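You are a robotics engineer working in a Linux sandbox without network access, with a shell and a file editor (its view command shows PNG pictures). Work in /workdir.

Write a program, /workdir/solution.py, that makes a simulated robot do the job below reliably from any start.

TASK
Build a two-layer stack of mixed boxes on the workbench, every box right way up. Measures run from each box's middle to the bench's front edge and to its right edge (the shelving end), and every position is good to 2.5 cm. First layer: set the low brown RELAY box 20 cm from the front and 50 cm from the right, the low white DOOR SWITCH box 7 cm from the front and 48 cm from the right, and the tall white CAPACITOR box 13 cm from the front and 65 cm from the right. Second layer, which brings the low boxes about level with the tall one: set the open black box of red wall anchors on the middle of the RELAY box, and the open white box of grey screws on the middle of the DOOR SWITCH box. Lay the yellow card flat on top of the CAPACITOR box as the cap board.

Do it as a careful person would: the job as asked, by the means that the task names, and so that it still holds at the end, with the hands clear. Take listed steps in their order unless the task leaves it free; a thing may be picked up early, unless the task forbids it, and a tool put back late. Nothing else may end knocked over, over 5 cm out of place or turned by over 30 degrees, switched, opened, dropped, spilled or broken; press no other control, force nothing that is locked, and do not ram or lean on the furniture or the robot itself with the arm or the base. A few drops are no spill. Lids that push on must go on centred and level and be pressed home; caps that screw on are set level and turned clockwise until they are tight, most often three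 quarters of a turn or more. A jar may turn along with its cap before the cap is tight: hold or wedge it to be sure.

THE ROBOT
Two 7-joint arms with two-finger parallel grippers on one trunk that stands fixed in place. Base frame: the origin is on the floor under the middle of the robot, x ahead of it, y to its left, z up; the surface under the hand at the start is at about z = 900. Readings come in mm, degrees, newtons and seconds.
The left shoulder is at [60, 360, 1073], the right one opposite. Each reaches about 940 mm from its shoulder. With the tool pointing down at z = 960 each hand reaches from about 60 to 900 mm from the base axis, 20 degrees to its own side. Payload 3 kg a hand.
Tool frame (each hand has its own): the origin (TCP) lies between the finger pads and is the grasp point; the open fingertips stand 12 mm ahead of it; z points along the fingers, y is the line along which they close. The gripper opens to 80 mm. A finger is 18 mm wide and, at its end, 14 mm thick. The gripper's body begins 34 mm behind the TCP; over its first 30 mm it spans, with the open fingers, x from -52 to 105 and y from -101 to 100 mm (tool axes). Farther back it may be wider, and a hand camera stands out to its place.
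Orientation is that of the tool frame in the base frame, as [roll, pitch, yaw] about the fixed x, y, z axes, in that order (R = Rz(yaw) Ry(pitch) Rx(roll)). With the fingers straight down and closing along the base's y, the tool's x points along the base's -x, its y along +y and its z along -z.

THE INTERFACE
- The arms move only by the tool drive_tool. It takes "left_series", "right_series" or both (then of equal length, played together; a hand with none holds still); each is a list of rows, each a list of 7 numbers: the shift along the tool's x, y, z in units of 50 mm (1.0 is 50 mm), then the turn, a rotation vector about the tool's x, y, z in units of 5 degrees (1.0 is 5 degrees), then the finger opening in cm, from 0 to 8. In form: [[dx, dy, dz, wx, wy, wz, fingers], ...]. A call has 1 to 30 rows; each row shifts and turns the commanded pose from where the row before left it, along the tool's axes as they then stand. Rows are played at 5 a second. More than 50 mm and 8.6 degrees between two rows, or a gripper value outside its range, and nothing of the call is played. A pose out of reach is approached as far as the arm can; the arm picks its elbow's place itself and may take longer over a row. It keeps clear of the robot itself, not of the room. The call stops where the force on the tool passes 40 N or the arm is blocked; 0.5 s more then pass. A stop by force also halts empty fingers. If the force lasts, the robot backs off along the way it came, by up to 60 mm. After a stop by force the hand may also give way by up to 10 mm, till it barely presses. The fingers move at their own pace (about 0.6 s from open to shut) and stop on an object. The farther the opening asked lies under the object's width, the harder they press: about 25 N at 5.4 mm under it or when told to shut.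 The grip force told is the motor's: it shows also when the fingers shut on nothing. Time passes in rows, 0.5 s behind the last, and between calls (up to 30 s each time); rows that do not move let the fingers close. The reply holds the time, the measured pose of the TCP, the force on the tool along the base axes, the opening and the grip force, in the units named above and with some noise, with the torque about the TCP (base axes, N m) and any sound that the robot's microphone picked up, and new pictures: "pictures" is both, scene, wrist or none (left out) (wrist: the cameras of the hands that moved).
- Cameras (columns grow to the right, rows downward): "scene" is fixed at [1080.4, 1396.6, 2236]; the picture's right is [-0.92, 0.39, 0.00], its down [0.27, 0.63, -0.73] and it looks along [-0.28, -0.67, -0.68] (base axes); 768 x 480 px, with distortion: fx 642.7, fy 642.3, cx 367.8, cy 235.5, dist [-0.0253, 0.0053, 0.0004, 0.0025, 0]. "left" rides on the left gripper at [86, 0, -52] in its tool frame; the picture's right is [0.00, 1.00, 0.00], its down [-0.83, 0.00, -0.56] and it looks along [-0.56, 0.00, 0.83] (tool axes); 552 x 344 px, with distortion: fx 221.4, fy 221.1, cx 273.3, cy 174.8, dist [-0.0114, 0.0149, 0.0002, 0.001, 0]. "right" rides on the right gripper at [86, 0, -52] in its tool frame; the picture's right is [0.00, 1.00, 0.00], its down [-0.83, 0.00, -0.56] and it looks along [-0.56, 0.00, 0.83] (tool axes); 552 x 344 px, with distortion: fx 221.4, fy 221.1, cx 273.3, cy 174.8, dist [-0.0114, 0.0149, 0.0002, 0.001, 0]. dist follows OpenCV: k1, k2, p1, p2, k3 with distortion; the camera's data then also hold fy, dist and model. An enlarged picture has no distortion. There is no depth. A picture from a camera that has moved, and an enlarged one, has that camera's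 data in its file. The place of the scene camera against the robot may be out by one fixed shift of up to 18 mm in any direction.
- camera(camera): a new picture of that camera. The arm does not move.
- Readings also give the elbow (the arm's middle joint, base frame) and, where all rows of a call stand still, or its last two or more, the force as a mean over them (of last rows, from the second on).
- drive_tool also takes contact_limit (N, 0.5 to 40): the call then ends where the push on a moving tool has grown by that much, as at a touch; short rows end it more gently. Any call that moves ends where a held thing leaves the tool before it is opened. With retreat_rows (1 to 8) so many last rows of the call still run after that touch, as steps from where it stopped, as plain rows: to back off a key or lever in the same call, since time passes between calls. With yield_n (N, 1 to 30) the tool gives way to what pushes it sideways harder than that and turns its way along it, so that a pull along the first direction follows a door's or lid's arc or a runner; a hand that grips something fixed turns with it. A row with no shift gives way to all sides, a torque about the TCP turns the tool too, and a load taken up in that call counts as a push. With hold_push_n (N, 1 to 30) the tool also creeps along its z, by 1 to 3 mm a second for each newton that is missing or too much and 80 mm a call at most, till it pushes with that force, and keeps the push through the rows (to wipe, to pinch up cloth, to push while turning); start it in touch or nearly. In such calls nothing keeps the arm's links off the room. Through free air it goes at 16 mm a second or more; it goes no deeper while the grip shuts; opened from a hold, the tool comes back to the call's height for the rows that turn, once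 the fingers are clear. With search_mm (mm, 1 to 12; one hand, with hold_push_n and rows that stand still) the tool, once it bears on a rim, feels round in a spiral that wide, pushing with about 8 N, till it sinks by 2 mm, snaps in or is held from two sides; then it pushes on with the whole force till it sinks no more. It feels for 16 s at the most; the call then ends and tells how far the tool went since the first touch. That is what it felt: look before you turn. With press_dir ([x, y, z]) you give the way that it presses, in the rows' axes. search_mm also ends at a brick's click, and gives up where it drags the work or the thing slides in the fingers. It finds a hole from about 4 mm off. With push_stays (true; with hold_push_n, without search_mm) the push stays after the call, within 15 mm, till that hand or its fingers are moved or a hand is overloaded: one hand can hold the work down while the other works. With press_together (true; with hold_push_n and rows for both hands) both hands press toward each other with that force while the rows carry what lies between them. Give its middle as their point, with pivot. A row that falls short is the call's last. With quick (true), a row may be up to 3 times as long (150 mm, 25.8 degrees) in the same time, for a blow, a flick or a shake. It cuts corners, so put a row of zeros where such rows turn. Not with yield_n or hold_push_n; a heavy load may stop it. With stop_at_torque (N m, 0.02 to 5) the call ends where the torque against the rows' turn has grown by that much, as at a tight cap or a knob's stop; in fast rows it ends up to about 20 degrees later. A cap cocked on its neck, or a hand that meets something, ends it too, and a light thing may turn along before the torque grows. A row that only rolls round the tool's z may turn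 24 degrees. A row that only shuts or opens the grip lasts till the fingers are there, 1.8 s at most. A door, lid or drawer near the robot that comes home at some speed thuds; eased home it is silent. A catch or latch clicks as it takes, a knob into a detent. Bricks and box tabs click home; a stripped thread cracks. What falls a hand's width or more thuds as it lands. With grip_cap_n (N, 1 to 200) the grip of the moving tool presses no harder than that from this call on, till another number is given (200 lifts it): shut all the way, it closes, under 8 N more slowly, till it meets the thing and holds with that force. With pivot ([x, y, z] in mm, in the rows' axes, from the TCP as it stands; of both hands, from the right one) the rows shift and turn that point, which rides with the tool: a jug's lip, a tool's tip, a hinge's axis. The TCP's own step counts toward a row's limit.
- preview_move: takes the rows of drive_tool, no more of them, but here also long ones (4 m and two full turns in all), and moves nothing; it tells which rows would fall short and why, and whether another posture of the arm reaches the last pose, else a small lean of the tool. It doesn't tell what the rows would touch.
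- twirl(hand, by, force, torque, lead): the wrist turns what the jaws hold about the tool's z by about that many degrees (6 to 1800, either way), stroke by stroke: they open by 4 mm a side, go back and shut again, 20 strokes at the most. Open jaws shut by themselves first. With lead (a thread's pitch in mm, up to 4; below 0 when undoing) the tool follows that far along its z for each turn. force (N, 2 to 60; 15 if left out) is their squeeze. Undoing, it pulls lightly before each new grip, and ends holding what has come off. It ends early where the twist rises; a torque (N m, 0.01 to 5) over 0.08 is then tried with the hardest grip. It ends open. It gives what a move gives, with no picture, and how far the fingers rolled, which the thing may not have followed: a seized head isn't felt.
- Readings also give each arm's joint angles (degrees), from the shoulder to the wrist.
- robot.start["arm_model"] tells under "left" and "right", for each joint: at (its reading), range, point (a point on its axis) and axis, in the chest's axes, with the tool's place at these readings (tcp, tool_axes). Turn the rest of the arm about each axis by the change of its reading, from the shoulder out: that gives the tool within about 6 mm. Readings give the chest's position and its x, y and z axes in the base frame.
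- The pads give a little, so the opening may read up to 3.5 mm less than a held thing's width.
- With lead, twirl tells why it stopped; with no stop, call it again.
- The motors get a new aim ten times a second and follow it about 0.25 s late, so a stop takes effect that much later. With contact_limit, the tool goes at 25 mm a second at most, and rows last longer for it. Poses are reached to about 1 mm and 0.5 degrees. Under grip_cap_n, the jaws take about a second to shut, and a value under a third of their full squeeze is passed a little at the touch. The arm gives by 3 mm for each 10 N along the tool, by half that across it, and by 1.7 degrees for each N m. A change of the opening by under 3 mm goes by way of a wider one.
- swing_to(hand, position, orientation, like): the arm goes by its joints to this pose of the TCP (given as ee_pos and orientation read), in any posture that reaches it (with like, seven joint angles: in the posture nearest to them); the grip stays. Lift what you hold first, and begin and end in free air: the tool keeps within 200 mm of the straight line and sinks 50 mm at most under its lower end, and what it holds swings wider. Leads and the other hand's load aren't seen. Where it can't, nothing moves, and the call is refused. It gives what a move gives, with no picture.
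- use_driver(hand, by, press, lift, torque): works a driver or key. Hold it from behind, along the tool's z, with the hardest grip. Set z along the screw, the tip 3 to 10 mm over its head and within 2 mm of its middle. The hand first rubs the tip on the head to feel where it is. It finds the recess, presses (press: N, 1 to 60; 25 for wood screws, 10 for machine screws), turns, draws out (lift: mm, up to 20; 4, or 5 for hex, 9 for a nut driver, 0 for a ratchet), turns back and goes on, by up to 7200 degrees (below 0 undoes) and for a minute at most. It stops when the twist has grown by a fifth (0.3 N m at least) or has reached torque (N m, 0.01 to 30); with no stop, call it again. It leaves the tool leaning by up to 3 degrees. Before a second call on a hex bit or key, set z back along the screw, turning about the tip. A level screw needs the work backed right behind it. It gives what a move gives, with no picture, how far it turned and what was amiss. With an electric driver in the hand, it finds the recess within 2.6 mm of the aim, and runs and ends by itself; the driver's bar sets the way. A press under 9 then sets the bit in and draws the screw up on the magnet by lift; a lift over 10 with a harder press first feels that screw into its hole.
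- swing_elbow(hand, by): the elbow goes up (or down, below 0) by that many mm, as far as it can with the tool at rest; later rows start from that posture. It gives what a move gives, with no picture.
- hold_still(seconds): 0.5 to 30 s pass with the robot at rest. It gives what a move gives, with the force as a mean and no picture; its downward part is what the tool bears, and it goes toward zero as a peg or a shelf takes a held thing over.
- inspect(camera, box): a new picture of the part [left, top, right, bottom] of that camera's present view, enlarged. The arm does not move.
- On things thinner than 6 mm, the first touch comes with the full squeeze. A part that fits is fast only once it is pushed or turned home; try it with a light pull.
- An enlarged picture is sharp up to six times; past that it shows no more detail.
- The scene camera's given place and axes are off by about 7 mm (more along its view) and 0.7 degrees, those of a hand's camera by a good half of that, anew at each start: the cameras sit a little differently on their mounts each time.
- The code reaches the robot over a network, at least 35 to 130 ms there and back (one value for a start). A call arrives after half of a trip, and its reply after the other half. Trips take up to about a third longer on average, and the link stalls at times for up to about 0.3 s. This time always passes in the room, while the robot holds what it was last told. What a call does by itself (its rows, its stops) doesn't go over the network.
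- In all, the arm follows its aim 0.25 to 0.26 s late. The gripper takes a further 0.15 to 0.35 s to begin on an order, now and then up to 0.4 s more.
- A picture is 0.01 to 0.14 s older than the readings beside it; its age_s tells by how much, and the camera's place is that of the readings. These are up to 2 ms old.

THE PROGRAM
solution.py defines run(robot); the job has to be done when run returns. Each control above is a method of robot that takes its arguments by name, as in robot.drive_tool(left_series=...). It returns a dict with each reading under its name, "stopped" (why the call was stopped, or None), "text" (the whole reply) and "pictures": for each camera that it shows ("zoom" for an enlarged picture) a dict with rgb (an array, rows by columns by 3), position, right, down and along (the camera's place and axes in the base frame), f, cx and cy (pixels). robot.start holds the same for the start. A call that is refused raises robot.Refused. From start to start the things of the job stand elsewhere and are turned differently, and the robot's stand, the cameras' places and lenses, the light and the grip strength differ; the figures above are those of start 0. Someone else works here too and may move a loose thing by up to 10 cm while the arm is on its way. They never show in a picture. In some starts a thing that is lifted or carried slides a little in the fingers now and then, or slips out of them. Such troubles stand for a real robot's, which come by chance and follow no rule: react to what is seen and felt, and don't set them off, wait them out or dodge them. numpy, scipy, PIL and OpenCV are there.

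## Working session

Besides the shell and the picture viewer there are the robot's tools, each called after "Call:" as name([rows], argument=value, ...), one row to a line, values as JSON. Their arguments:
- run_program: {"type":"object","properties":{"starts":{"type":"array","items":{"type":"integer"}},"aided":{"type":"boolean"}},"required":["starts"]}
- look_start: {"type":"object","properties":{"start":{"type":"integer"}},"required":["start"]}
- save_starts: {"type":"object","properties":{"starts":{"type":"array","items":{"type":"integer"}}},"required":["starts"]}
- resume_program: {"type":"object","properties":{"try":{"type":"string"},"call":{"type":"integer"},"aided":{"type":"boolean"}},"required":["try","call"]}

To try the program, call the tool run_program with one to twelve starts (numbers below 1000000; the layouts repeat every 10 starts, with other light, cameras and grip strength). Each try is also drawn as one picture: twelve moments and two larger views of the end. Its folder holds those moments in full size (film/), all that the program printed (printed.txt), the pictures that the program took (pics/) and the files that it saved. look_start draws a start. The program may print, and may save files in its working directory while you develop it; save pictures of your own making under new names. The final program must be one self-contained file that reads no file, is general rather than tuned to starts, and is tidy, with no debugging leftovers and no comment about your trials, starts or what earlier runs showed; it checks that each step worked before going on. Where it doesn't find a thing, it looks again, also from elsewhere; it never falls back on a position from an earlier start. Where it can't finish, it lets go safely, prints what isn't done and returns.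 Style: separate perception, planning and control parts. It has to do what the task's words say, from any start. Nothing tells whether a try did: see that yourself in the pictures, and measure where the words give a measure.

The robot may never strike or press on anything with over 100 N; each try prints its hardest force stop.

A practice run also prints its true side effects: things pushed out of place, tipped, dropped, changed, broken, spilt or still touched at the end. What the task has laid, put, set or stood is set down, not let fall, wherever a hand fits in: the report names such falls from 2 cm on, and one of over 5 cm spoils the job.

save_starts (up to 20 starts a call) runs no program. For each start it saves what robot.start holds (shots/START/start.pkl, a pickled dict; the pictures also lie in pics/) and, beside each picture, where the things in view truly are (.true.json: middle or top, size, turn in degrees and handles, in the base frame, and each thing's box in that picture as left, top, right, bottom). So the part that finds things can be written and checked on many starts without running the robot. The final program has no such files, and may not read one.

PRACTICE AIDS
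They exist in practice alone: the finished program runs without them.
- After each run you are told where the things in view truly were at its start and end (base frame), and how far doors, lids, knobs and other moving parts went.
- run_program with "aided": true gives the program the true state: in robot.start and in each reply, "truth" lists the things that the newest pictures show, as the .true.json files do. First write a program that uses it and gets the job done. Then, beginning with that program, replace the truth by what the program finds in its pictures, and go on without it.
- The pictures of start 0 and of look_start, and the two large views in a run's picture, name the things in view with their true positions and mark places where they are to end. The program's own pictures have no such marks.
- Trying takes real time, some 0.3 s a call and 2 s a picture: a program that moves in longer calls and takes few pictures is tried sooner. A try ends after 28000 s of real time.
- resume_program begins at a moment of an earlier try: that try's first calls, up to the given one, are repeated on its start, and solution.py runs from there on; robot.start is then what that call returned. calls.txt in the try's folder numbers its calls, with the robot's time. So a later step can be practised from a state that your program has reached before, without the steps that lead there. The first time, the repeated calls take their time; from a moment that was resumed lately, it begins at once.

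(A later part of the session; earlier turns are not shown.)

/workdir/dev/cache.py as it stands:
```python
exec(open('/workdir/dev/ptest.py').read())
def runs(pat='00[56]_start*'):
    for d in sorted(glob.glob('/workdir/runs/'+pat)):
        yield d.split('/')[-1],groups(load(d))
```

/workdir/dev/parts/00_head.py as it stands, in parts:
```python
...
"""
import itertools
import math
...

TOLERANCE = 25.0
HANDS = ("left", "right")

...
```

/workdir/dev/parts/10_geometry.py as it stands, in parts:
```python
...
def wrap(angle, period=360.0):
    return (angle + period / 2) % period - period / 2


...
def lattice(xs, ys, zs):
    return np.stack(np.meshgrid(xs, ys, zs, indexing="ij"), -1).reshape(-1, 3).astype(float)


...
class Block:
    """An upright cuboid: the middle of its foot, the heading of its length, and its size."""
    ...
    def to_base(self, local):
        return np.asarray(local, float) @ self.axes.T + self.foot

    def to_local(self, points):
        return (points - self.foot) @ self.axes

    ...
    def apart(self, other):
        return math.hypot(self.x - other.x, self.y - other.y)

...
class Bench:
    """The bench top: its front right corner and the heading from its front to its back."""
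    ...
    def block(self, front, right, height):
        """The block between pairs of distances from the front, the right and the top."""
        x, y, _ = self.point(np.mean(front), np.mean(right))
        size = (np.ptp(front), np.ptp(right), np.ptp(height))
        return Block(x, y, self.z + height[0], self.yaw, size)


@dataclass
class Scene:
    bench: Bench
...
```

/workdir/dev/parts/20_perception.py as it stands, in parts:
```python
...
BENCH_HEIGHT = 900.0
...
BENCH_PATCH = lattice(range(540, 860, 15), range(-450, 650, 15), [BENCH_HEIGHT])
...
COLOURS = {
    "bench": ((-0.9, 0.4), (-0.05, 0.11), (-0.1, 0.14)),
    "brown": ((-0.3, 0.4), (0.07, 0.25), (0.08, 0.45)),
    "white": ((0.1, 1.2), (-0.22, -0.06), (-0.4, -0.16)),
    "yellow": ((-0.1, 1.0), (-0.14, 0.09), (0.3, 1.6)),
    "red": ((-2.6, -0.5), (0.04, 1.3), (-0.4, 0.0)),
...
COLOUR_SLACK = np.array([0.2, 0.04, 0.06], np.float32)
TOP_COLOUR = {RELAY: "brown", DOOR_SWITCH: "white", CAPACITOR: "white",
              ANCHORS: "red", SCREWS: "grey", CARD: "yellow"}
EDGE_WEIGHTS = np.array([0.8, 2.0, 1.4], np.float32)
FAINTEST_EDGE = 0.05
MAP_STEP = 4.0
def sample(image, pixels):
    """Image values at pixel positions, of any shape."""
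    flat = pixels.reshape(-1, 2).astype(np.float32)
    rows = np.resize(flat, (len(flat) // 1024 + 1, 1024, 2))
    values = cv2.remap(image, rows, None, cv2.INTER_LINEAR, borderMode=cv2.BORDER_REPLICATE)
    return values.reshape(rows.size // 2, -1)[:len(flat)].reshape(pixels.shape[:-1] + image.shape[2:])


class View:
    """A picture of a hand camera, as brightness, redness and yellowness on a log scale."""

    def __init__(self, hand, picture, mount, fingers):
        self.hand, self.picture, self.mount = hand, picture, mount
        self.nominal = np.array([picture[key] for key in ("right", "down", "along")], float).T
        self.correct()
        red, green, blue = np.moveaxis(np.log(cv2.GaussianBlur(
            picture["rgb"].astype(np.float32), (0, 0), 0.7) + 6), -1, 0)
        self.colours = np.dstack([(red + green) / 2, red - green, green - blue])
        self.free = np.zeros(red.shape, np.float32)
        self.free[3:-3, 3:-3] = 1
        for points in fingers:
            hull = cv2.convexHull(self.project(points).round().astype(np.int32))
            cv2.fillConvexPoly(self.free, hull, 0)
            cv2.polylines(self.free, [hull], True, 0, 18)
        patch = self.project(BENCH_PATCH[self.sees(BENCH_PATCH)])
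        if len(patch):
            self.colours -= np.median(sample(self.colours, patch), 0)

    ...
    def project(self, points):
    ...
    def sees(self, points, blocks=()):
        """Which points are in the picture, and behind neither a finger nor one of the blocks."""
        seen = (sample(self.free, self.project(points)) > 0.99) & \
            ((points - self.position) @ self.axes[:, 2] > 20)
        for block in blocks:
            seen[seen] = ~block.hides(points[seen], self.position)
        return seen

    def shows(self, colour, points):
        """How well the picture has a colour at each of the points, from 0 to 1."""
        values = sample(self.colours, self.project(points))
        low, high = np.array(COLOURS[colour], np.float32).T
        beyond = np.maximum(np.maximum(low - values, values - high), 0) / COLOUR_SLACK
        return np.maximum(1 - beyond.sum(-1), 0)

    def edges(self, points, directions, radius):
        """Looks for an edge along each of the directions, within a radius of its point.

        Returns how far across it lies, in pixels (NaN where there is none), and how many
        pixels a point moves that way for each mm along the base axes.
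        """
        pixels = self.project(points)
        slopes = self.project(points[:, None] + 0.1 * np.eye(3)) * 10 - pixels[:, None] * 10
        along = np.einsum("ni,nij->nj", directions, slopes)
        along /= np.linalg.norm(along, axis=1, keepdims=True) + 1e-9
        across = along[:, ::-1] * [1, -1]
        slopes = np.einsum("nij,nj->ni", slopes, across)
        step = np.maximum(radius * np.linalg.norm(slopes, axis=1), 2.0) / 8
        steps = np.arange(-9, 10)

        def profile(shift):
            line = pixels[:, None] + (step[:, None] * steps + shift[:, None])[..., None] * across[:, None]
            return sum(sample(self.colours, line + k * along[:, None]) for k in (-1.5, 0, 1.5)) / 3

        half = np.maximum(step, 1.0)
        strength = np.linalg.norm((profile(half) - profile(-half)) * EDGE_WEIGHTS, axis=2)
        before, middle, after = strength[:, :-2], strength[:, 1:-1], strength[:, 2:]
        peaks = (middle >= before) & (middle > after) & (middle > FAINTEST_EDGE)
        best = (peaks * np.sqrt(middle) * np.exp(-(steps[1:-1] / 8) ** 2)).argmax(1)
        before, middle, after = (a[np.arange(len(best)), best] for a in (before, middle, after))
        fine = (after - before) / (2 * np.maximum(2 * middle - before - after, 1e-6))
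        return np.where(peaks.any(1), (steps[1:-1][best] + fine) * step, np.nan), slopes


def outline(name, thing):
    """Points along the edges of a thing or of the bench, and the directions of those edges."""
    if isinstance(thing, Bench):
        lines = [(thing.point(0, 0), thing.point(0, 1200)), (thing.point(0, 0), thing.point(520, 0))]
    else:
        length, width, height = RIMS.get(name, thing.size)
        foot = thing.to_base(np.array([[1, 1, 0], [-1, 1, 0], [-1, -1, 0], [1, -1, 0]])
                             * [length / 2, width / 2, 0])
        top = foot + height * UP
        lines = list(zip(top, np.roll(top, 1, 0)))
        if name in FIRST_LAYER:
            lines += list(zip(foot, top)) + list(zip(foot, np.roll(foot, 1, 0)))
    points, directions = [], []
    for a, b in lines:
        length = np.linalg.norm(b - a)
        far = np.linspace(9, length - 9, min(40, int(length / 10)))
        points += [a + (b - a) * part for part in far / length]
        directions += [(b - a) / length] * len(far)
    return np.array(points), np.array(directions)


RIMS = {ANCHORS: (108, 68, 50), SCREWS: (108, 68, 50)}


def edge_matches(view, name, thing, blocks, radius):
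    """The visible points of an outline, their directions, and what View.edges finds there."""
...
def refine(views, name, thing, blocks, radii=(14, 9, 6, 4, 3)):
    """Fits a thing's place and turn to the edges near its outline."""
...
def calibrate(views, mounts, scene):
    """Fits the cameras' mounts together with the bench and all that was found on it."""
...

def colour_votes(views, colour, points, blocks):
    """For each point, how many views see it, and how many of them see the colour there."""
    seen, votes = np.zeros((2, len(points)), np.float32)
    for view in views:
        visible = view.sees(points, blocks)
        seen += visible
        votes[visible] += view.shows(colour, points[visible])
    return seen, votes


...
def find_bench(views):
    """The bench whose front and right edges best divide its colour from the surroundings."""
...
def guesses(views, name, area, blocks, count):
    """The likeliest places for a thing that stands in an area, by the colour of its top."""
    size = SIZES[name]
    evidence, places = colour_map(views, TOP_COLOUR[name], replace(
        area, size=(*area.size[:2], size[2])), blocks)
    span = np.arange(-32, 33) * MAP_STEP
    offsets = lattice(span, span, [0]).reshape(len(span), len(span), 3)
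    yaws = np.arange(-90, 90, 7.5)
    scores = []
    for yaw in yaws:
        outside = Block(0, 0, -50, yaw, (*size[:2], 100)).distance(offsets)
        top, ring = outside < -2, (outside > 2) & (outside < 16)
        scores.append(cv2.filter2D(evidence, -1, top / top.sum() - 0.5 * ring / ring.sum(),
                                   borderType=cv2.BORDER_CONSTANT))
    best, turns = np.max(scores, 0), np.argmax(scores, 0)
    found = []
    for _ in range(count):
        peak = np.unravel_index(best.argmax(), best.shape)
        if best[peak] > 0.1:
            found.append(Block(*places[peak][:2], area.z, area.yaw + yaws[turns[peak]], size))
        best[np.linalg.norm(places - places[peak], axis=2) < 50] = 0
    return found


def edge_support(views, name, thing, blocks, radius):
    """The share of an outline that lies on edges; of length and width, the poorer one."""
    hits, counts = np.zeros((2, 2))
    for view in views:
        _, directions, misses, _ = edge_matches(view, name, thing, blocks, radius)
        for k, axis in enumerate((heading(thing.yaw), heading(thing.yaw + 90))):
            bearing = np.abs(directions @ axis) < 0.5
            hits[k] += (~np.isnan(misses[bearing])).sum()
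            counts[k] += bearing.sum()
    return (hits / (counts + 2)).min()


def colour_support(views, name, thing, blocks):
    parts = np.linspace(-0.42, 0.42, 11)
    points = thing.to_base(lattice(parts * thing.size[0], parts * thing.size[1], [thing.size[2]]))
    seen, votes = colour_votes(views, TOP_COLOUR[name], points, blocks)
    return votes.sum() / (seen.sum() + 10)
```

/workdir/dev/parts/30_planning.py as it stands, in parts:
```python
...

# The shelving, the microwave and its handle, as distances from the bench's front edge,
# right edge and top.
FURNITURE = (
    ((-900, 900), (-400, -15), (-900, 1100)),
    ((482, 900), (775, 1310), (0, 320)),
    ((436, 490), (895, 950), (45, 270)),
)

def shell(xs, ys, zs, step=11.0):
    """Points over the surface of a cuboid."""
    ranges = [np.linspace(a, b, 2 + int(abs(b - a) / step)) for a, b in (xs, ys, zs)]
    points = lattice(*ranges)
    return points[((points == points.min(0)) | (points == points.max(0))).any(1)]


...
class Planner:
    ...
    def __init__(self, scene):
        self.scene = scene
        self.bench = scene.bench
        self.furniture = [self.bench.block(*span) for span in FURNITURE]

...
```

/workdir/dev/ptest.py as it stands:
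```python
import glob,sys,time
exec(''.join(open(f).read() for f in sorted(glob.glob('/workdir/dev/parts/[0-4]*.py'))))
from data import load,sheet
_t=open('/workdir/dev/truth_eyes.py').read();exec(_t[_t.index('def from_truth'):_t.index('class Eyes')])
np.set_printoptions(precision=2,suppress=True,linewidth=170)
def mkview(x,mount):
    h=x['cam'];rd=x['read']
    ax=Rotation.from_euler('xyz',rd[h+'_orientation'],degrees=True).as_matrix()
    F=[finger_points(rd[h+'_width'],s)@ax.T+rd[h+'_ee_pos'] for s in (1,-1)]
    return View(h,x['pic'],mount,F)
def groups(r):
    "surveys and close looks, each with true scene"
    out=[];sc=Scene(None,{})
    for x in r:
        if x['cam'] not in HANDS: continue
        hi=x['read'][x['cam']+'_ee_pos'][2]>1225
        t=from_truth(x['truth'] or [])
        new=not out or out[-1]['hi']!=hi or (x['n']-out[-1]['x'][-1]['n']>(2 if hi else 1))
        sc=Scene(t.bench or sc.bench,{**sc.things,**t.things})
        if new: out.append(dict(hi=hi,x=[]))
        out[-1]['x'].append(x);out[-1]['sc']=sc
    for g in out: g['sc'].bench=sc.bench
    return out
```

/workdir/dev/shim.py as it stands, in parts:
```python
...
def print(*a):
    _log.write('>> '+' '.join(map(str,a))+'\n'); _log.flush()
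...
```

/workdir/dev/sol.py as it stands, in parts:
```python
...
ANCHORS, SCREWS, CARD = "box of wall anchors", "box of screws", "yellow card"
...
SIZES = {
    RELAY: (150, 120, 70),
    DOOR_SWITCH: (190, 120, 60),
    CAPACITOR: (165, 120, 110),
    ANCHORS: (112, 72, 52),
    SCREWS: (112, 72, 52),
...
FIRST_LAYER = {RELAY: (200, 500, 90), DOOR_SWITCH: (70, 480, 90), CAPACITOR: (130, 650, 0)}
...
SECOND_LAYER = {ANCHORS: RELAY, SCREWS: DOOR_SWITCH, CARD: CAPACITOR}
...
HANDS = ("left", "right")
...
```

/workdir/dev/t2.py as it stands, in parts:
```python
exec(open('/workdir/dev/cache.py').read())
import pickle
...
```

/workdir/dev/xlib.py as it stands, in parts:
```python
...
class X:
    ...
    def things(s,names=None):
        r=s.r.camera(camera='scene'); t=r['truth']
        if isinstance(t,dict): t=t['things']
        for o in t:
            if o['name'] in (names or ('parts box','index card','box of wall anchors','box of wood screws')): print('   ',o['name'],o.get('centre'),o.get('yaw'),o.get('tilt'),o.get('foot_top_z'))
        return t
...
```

View /tmp/m0.png

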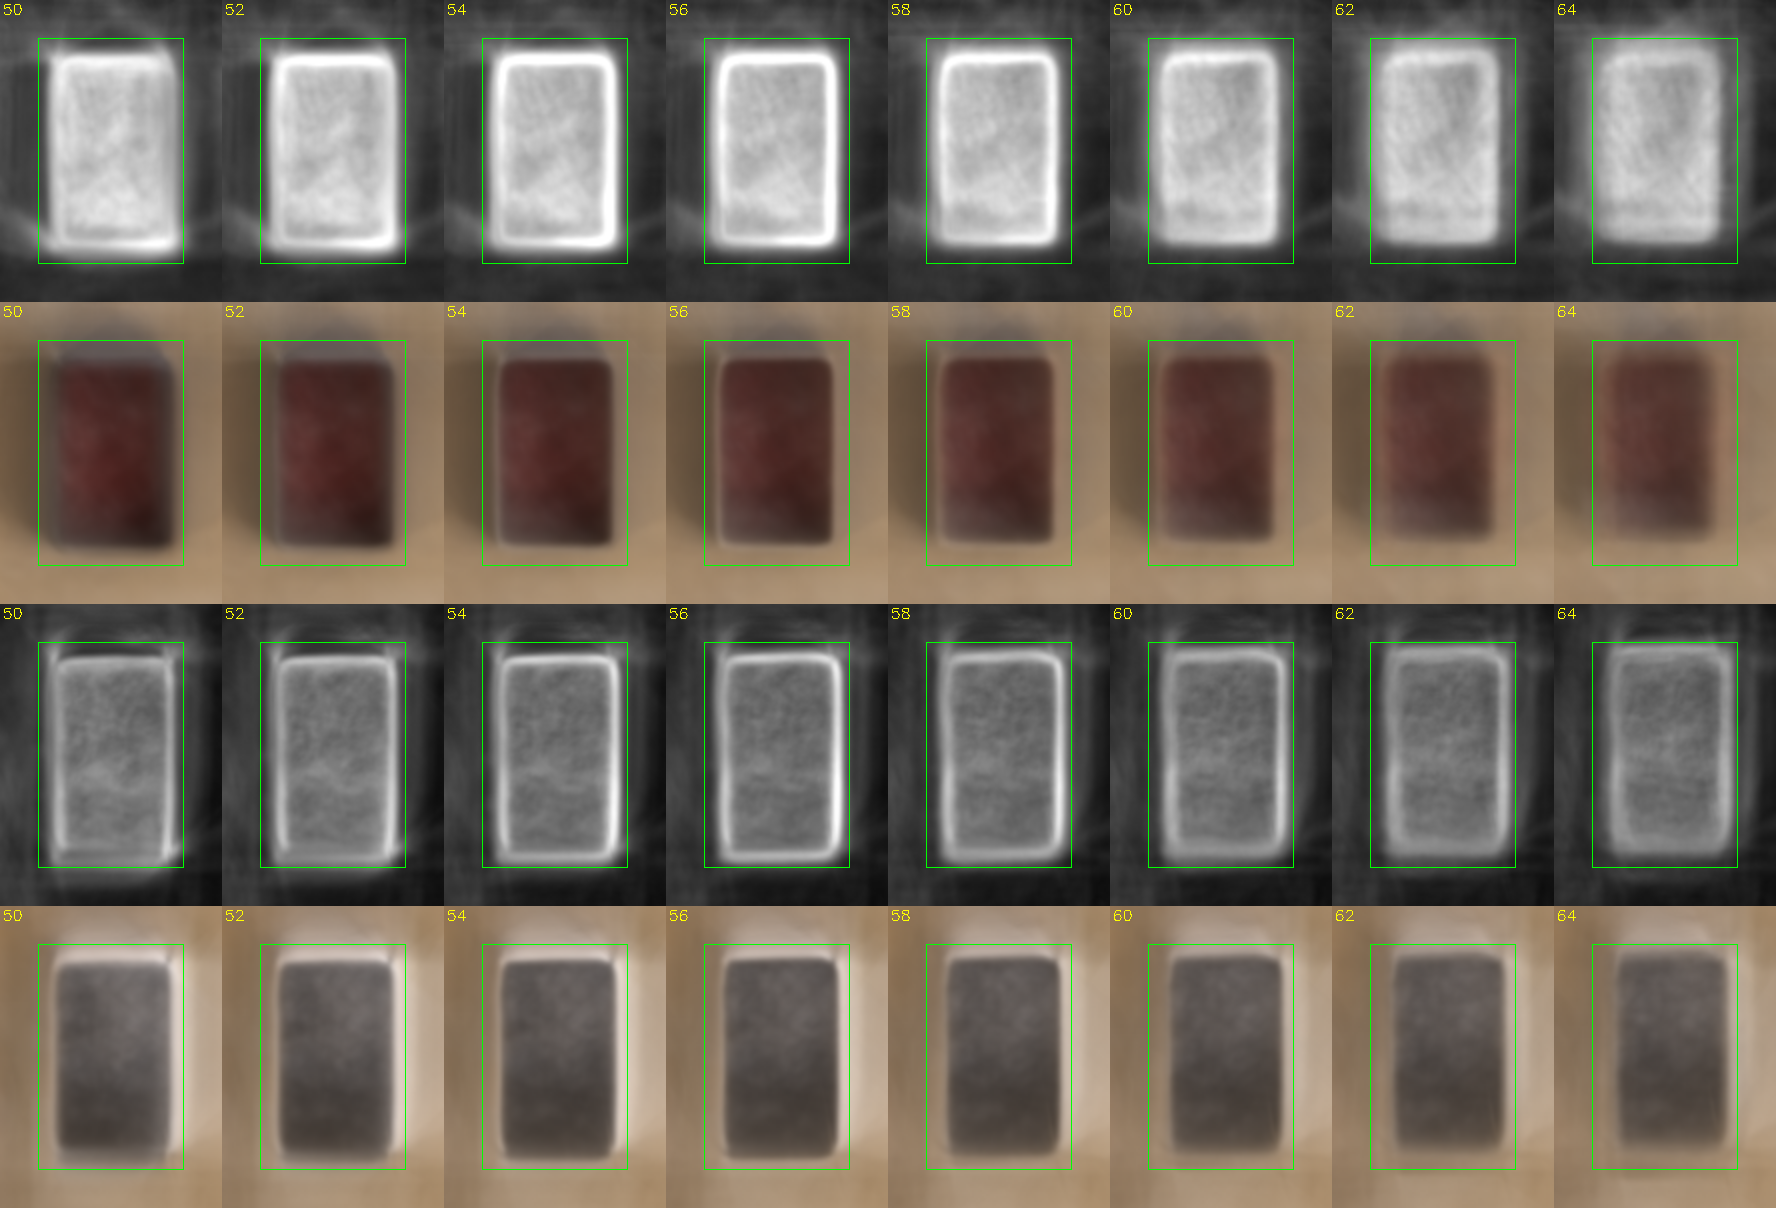

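```bash
cd /workdir/dev && python - <<'E'
p='parts/20_perception.py';s=open(p).read()
s=s.replace('''RIMS = {ANCHORS: (108, 68, 50), SCREWS: (108, 68, 50)}


''','')
s=s.replace('''EDGE_WEIGHTS =''','''
# The open boxes narrow toward their rims.
RIMS = {ANCHORS: (92, 56, 55), SCREWS: (99, 57, 55)}
TOPS = {**SIZES, **RIMS}

EDGE_WEIGHTS =''')
s=s.replace("RIMS.get(name, thing.size)","TOPS[name]")
s=s.replace('''    size = SIZES[name]
    evidence, places = colour_map''','''    size = TOPS[name]
    evidence, places = colour_map''')
s=s.replace("area.yaw + yaws[turns[peak]], size))","area.yaw + yaws[turns[peak]], SIZES[name]))")
s=s.replace('''    points = thing.to_base(lattice(parts * thing.size[0], parts * thing.size[1], [thing.size[2]]))''','''    length, width, height = TOPS[name]
    points = thing.to_base(lattice(parts * length, parts * width, [height]))''')
s+='''

def candidates(views, name, scene):
    """Yields fitted places for a thing, on the bench and on the boxes that could carry it."""
    others = [block for other, block in scene.things.items() if other != name]
    floors = [(scene.bench.block((-40, 520), (0, 1400), (0, 0)), 3)]
    if name in SECOND_LAYER:
        floors += [(replace(box, z=box.top, size=(box.size[0] + 100, box.size[1] + 100, 0)), 1)
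                   for other, box in scene.things.items() if other in FIRST_LAYER]
    starts = [scene.things[name]] if name in scene.things else []
    for area, count in floors:
        starts += guesses(views, name, area, others, count)
    for start in starts:
        yield refine(views, name, start, others)
'''
open(p,'w').write(s)
E
cat > t3.py <<'E'
exec(open('/workdir/dev/cache.py').read())
import collections
T=collections.defaultdict(list);F=collections.defaultdict(list);E=collections.defaultdict(list)
for name,G in runs(sys.argv[1]):
    g=G[0];sc=g['sc'];mounts={h:np.zeros(6) for h in HANDS}
    V=[mkview(x,mounts[x['cam']]) for x in g['x']]
    s2=calibrate(V,mounts,Scene(find_bench(V),sc.things))
    t0=time.time()
    for k,g in enumerate(G):
        if not g['hi'] or len(g['x'])<4: continue
        sc=g['sc'];V=[mkview(x,mounts[x['cam']]) for x in g['x']]
        for n in SIZES:
            oth={m:t for m,t in sc.things.items() if m!=n};tr=sc.things[n];ok=False
            for c in candidates(V,n,Scene(s2.bench,oth)):
                q=(colour_support(V,n,c,list(oth.values())),edge_support(V,n,c,list(oth.values()),3))
                if c.apart(tr)<6 and abs(c.z-tr.z)<5 and abs(wrap(c.yaw-tr.yaw,180))<6:
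                    if not ok: T[n].append(q+(name,k));E[n].append([*tr.to_local(c.foot)[:2],wrap(c.yaw-tr.yaw,180)])
                    ok=True
                else: F[n].append(q+(name,k,round(c.apart(tr)),round(c.z-tr.z),round(wrap(c.yaw-tr.yaw,180))))
            if not ok: print('MISS',name,k,n)
    print(name,round(time.time()-t0),end='; ',flush=True)
f=lambda L:[(round(float(l[0]),2),round(float(l[1]),2),l[2][-2:])+l[3:] for l in L]
for n in SIZES:
    print('\n',n,len(T[n]),'err mean',np.mean(E[n],0),'sd',np.std(E[n],0),'max',np.abs(E[n]).max(0))
    print('  worst true',*f(sorted(T[n],key=lambda q:q[0]*q[1])[:4]));print('  best false',*f(sorted(F[n],key=lambda q:-q[0]*q[1])[:5]))
E
python t3.py '006_start2*'
```

```text
MISS 006_start20 22 CAPACITOR box
MISS 006_start20 27 CAPACITOR box
MISS 006_start20 32 CAPACITOR box
MISS 006_start20 37 CAPACITOR box
006_start20 23; MISS 006_start21 0 CAPACITOR box
MISS 006_start21 3 CAPACITOR box
MISS 006_start21 6 CAPACITOR box
MISS 006_start21 9 CAPACITOR box
MISS 006_start21 14 CAPACITOR box
MISS 006_start21 19 box of screws
MISS 006_start21 24 CAPACITOR box
MISS 006_start21 24 box of screws
006_start21 14; MISS 006_start22 0 CAPACITOR box
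MISS 006_start22 9 CAPACITOR box
MISS 006_start22 12 CAPACITOR box
MISS 006_start22 17 CAPACITOR box
MISS 006_start22 22 CAPACITOR box
MISS 006_start22 22 box of screws
MISS 006_start22 27 CAPACITOR box
MISS 006_start22 27 box of screws
006_start22 16; MISS 006_start23 9 CAPACITOR box
MISS 006_start23 14 CAPACITOR box
MISS 006_start23 19 CAPACITOR box
MISS 006_start23 24 CAPACITOR box
006_start23 15; MISS 006_start24 0 CAPACITOR box
MISS 006_start24 3 CAPACITOR box
MISS 006_start24 6 CAPACITOR box
MISS 006_start24 9 CAPACITOR box
MISS 006_start24 23 CAPACITOR box
MISS 006_start24 28 DOOR SWITCH box
MISS 006_start24 28 CAPACITOR box
006_start24 16; MISS 006_start25 0 CAPACITOR box
MISS 006_start25 3 CAPACITOR box
MISS 006_start25 6 CAPACITOR box
MISS 006_start25 9 CAPACITOR box
MISS 006_start25 12 CAPACITOR box
MISS 006_start25 17 CAPACITOR box
MISS 006_start25 22 CAPACITOR box
MISS 006_start25 22 box of screws
MISS 006_start25 27 CAPACITOR box
006_start25 17; MISS 006_start26 9 CAPACITOR box
MISS 006_start26 14 CAPACITOR box
MISS 006_start26 19 CAPACITOR box
MISS 006_start26 19 box of screws
MISS 006_start26 24 CAPACITOR box
MISS 006_start26 24 box of screws
006_start26 14; MISS 006_start27 9 CAPACITOR box
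MISS 006_start27 14 CAPACITOR box
MISS 006_start27 19 CAPACITOR box
MISS 006_start27 19 box of screws
MISS 006_start27 21 CAPACITOR box
MISS 006_start27 21 box of screws
MISS 006_start27 26 CAPACITOR box
MISS 006_start27 26 box of screws
006_start27 16; MISS 006_start28 0 CAPACITOR box
MISS 006_start28 3 CAPACITOR box
MISS 006_start28 6 CAPACITOR box
MISS 006_start28 9 CAPACITOR box
MISS 006_start28 19 box of screws
MISS 006_start28 24 CAPACITOR box
MISS 006_start28 24 box of screws
006_start28 14; MISS 006_start29 0 CAPACITOR box
MISS 006_start29 3 CAPACITOR box
MISS 006_start29 6 CAPACITOR box
MISS 006_start29 12 CAPACITOR box
MISS 006_start29 17 CAPACITOR box
MISS 006_start29 22 CAPACITOR box
MISS 006_start29 22 box of screws
MISS 006_start29 27 CAPACITOR box
006_start29 15; 
 RELAY box 80 err mean [ 0.17 -0.48  0.2 ] sd [0.47 0.58 0.26] max [1.32 1.67 0.67]
  worst true (0.46, 0.91, '29', 27) (0.46, 0.91, '29', 17) (0.47, 0.93, '25', 27) (0.48, 0.94, '28', 14)
  best false (0.8, 0.61, '24', 9, 43, 1, 0) (0.79, 0.61, '20', 22, 44, 1, 0) (0.82, 0.58, '27', 9, 44, -1, 0) (0.78, 0.6, '23', 9, 44, 1, 0) (0.8, 0.54, '28', 9, 45, 1, 0)

 DOOR SWITCH box 79 err mean [ 0.18 -0.11  0.17] sd [0.61 0.82 0.22] max [1.56 2.24 0.93]
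  worst true (0.47, 0.93, '25', 27) (0.56, 0.79, '22', 22) (0.5, 0.9, '27', 21) (0.54, 0.87, '20', 37)
  best false (0.9, 0.66, '20', 22, 55, 1, 2) (0.87, 0.59, '26', 9, 55, 0, 1) (0.85, 0.6, '27', 14, 55, -1, 0) (0.89, 0.57, '20', 27, 55, 1, 1) (0.9, 0.56, '23', 14, 55, 1, 0)

 CAPACITOR box 25 err mean [ 0.16 -0.16 -0.04] sd [1.14 0.41 0.16] max [5.18 0.85 0.46]
  worst true (0.69, 0.18, '21', 19) (0.78, 0.87, '26', 3) (0.78, 0.93, '26', 0) (0.76, 0.95, '20', 0)
  best false (0.91, 0.74, '28', 14, 48, 1, 0) (0.92, 0.73, '28', 19, 49, 1, 0) (0.9, 0.74, '24', 19, 49, 1, 0) (0.9, 0.72, '24', 14, 49, 1, 0) (0.93, 0.68, '29', 17, 49, 2, 1)

 box of wall anchors 80 err mean [-0.81 -0.43 -0.4 ] sd [1.04 0.66 0.55] max [5.07 1.97 2.08]
  worst true (0.91, 0.66, '29', 6) (0.67, 0.95, '23', 14) (0.69, 0.93, '20', 37) (0.7, 0.95, '23', 19)
  best false (0.78, 0.86, '28', 3, 41, 1, -18) (0.79, 0.82, '28', 6, 45, 1, -6) (0.62, 0.73, '28', 19, 359, -68, -89) (0.66, 0.64, '28', 14, 357, -68, 90) (0.59, 0.65, '27', 19, 32, -9, -75)

 box of screws 67 err mean [1.27 1.43 0.32] sd [0.8  0.73 0.48] max [2.76 2.71 1.55]
  worst true (0.7, 0.95, '24', 23) (0.73, 0.91, '29', 27) (0.76, 0.9, '25', 27) (0.74, 0.95, '23', 24)
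  best false (0.89, 0.84, '27', 26, 22, 0, 0) (0.89, 0.83, '27', 19, 22, 0, 2) (0.88, 0.81, '26', 19, 22, 0, 1) (0.96, 0.68, '21', 0, 794, 1, -90) (0.85, 0.74, '22', 27, 19, 0, 0)

 yellow card 80 err mean [-0.43 -0.03  0.21] sd [1.37 1.19 0.36] max [3.03 2.12 0.79]
  worst true (0.59, 0.96, '25', 0) (0.6, 0.96, '25', 9) (0.65, 0.96, '25', 22) (0.83, 0.96, '25', 27)
  best false (0.74, 0.47, '27', 9, 51, -1, 0) (0.59, 0.57, '27', 19, 54, -1, 0) (0.74, 0.37, '27', 0, 50, -1, -1) (0.62, 0.44, '29', 17, 50, 2, 0) (0.66, 0.4, '27', 21, 56, -1, 0)
```

```bash
cd /workdir/dev && python - <<'E'
p='parts/20_perception.py';s=open(p).read()
a=s.index('def colour_votes');b=s.index('def edge_support')
s=s[:a]+'''def overhead_maps(views, colour, area, blocks):
    """The views merged into maps of the plane on top of an area.

    Returns the maps' places, the evidence for a colour from -1 to 1, and the evidence for
    an edge as a complex number whose angle is twice the heading of the edge's normal.
    """
    xs, ys = (np.arange(-side / 2, side / 2, MAP_STEP) for side in area.size[:2])
    places = area.to_base(lattice(xs, ys, [area.size[2]])).reshape(len(xs), len(ys), 3)
    seen, votes, edges = 0.5, 0.0, 0.0
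    for view in views:
        visible, colours = view.sees(places, blocks), view.colours_at(places)
        dx, dy = np.gradient(colours * EDGE_WEIGHTS, axis=(0, 1))
        slope = dx + 1j * dy
        seen += visible
        votes += visible * (2 * likeness(colours, colour) - 1)
        edges += visible * (slope ** 2).sum(2) / ((np.abs(slope) ** 2).sum(2) + FAINTEST_EDGE ** 2)
    return places, votes / seen, edges / seen


def find_bench(views):
    """The bench whose front and right edges best divide its colour from the surroundings."""
    rise = np.repeat([-1.0, 1.0], 4)
    options = []
    for yaw in range(-12, 13, 2):
        area = Block(620, -100, BENCH_HEIGHT, yaw, (760, 1500, 0))
        places, evidence, _ = overhead_maps(views, "bench", area, [])
        evidence = np.maximum(evidence, 0)
        fronts = np.correlate(evidence.mean(1), rise, "same")[:100]
        front = fronts.argmax()
        rights = np.correlate(evidence[front:front + 110].mean(0), rise, "same")[:130]
        options.append((fronts.max() + rights.max(), Bench(*places[front, rights.argmax()], yaw)))
    return refine(views, "bench", max(options, key=lambda option: option[0])[1], [], (16, 12, 9))


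@functools.cache
def templates(size, yaw):
    """Filters that answer to the colour of a top of this size and turn, and to its outline."""
    reach = int(math.hypot(*size[:2]) / 2 / MAP_STEP) + 4
    span = np.arange(-reach, reach + 1) * MAP_STEP
    local = Block(0, 0, 0, yaw, size).to_local(lattice(span, span, [0]))
    ends, sides = (np.abs(local[:, :2]) - np.array(size[:2]) / 2).T.reshape(2, len(span), len(span))
    outside = np.maximum(ends, sides)
    top, ring = outside < -2, (outside > 2) & (outside < 14)
    border = np.maximum(1 - np.abs(outside) / 7, 0)
    return top / top.sum() - 0.3 * ring / ring.sum(), np.sign(ends - sides) * border / border.sum()


def guesses(views, name, area, blocks, count):
    """The likeliest places for a thing that stands in an area."""
    plane = replace(area, z=area.z + TOPS[name][2])
    places, colour, edges = overhead_maps(views, TOP_COLOUR[name], plane, blocks)
    yaws = np.arange(-90, 90, 6)
    scores = []
    for yaw in yaws:
        aligned = (edges * np.exp(-2j * math.radians(yaw))).real
        filled, framed = (cv2.filter2D(np.float32(image), -1, template, borderType=cv2.BORDER_CONSTANT)
                          for image, template in zip((colour, aligned), templates(TOPS[name], yaw)))
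        scores.append(np.maximum(filled + 0.5, 0) * np.maximum(framed, 0))
    best, turns = np.max(scores, 0), np.argmax(scores, 0)
    found = []
    for _ in range(count):
        peak = np.unravel_index(best.argmax(), best.shape)
        if best[peak] > 0.04:
            found.append(Block(*places[peak][:2], area.z, area.yaw + yaws[turns[peak]], SIZES[name]))
        best[np.linalg.norm(places - places[peak], axis=2) < 25] = 0
    return found


'''+s[b:]
a=s.index('    def shows(');b=s.index('    def edges(')
s=s[:a]+'''    def colours_at(self, points):
        return sample(self.colours, self.project(points))

'''+s[b:]
s=s.replace('''class View:''','''def likeness(colours, name):
    """How well colours fall into a named range, from 0 to 1."""
    low, high = np.array(COLOURS[name], np.float32).T
    beyond = np.maximum(np.maximum(low - colours, colours - high), 0) / COLOUR_SLACK
    return np.maximum(1 - beyond.sum(-1), 0)


class View:''')
s=s.replace('''        patch = self.project(BENCH_PATCH[self.sees(BENCH_PATCH)])
        if len(patch):
            self.colours -= np.median(sample(self.colours, patch), 0)''','''        patch = BENCH_PATCH[self.sees(BENCH_PATCH)]
        if len(patch):
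            self.colours -= np.median(self.colours_at(patch), 0)''')
s=s.replace('''    seen, votes = colour_votes(views, TOP_COLOUR[name], points, blocks)
    return votes.sum() / (seen.sum() + 10)''','''    colours = np.vstack([view.colours_at(points[view.sees(points, blocks)]) for view in views])
    return likeness(colours, TOP_COLOUR[name]).sum() / (len(colours) + 10)''')
s=s.replace('''    others = [block for other, block in scene.things.items() if other != name]
    floors''','''    others = scene.bench.furniture() + [b for other, b in scene.things.items() if other != name]
    floors''')
s=s.replace("[(scene.bench.block((-40, 520), (0, 1400), (0, 0)), 3)]","[(scene.bench.block((-60, 560), (-20, 1400), (0, 0)), 3)]")
# hits need the edge to run the right way
s=s.replace('''        def profile(shift):
            line = pixels[:, None] + (step[:, None] * steps + shift[:, None])[..., None] * across[:, None]
            return sum(sample(self.colours, line + k * along[:, None]) for k in (-1.5, 0, 1.5)) / 3

        half = np.maximum(step, 1.0)
        strength = np.linalg.norm((profile(half) - profile(-half)) * EDGE_WEIGHTS, axis=2)
''','''        line = pixels[:, None] + (step[:, None] * steps)[..., None] * across[:, None]
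        across, along = ((np.maximum(step, 1.0)[:, None] * way)[:, None] for way in (across, along))
        changes = EDGE_WEIGHTS * np.array([
            sample(self.colours, line + k * along + across) - sample(self.colours, line + k * along - across)
            for k in (-4, -2, 0, 2, 4)])
        strength = np.linalg.norm(changes.mean(0), axis=2) - 0.5 * np.linalg.norm(changes.std(0), axis=2)
''')
s=s.replace("peaks * np.sqrt(middle)","peaks * np.sqrt(np.abs(middle))")
open(p,'w').write(s)

p='parts/30_planning.py';s=open(p).read()
a=s.index('# The shelving, the microwave');b=s.index('def shell')
fur=s[a:b].rstrip()+'\n'
s=s[:a].rstrip()+'\n\n\n'+s[b:]
s=s.replace("[self.bench.block(*span) for span in FURNITURE]","self.bench.furniture()")
open(p,'w').write(s)
p='parts/00_head.py';s=open(p).read()
s=s.replace('TOLERANCE =',fur+'\nTOLERANCE =').replace('import itertools','import functools\nimport itertools')
open(p,'w').write(s)
p='parts/10_geometry.py';s=open(p).read()
s=s.replace('''        return Block(x, y, self.z + height[0], self.yaw, size)
''','''        return Block(x, y, self.z + height[0], self.yaw, size)

    def furniture(self):
        return [self.block(*span) for span in FURNITURE]
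''')
open(p,'w').write(s)
E
python t3.py '006_start2*'
```

```text
MISS 006_start20 37 CAPACITOR box
006_start20 40; 006_start21 26; 006_start22 28; 006_start23 24; 006_start24 26; 006_start25 27; 006_start26 24; 006_start27 28; 006_start28 23; 006_start29 27; 
 RELAY box 80 err mean [ 0.2  -0.39  0.2 ] sd [0.47 0.59 0.25] max [1.32 1.64 0.71]
  worst true (0.47, 0.87, '25', 27) (0.47, 0.91, '29', 17) (0.46, 0.93, '29', 27) (0.48, 0.92, '25', 17)
  best false (0.79, 0.57, '20', 22, 43, 1, 1) (0.79, 0.57, '23', 9, 44, 0, 1) (0.82, 0.53, '27', 9, 44, -1, 0) (0.79, 0.52, '24', 9, 43, 1, 0) (0.79, 0.49, '20', 15, 44, 1, 1)

 DOOR SWITCH box 80 err mean [ 0.27 -0.09  0.16] sd [0.58 0.82 0.19] max [1.6  1.73 0.61]
  worst true (0.5, 0.85, '27', 21) (0.56, 0.76, '22', 22) (0.47, 0.93, '25', 27) (0.5, 0.89, '27', 26)
  best false (0.9, 0.62, '20', 22, 54, 1, 1) (0.85, 0.58, '27', 14, 55, -1, 0) (0.9, 0.55, '25', 12, 54, 1, 2) (0.83, 0.58, '29', 12, 28, 2, 0) (0.86, 0.56, '26', 14, 55, 0, 1)

 CAPACITOR box 79 err mean [-0.4  -0.15  0.09] sd [0.77 0.51 0.18] max [2.05 1.18 0.48]
  worst true (0.28, 0.94, '24', 28) (0.32, 0.9, '25', 27) (0.32, 0.95, '22', 27) (0.34, 0.94, '29', 27)
  best false (0.83, 0.8, '29', 22, 34, 2, 90) (0.88, 0.74, '23', 14, 48, 0, 0) (0.92, 0.69, '28', 19, 49, 1, 0) (0.89, 0.71, '24', 19, 49, 1, 0) (0.9, 0.7, '25', 17, 50, 1, 0)

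 box of wall anchors 80 err mean [-0.65 -0.39 -0.46] sd [0.85 0.68 0.68] max [2.69 2.16 2.01]
  worst true (0.67, 0.95, '23', 14) (0.69, 0.93, '20', 37) (0.72, 0.9, '24', 14) (0.69, 0.95, '23', 19)
  best false (0.86, 0.59, '28', 6, 25, 1, 0) (0.67, 0.68, '23', 3, 24, 0, -7) (0.61, 0.75, '26', 3, 28, 0, -1) (0.83, 0.55, '28', 3, 23, 1, -2) (0.74, 0.6, '21', 0, 33, 0, 1)

 box of screws 80 err mean [1.14 1.61 0.35] sd [1.04 0.88 0.5 ] max [2.99 3.96 1.58]
  worst true (0.65, 0.95, '26', 24) (0.67, 0.94, '25', 22) (0.69, 0.93, '27', 21) (0.69, 0.94, '29', 22)
  best false (0.79, 0.68, '21', 14, 32, 0, -2) (0.93, 0.55, '23', 3, 370, 0, -90) (0.82, 0.59, '27', 14, 29, -1, 1) (0.79, 0.61, '26', 14, 27, 0, 2) (0.7, 0.68, '24', 14, 25, 1, -2)

 yellow card 80 err mean [-0.39  0.01  0.21] sd [1.31 1.17 0.4 ] max [2.88 2.07 1.07]
  worst true (0.59, 0.96, '25', 0) (0.6, 0.96, '25', 9) (0.65, 0.96, '25', 22) (0.83, 0.96, '25', 27)
  best false (0.81, 0.56, '25', 6, 22, 1, 0) (0.84, 0.52, '25', 3, 20, 1, 0) (0.81, 0.48, '25', 17, 22, 1, 0) (0.82, 0.42, '25', 12, 22, 1, 0) (0.58, 0.56, '25', 22, 21, 1, 0)
```

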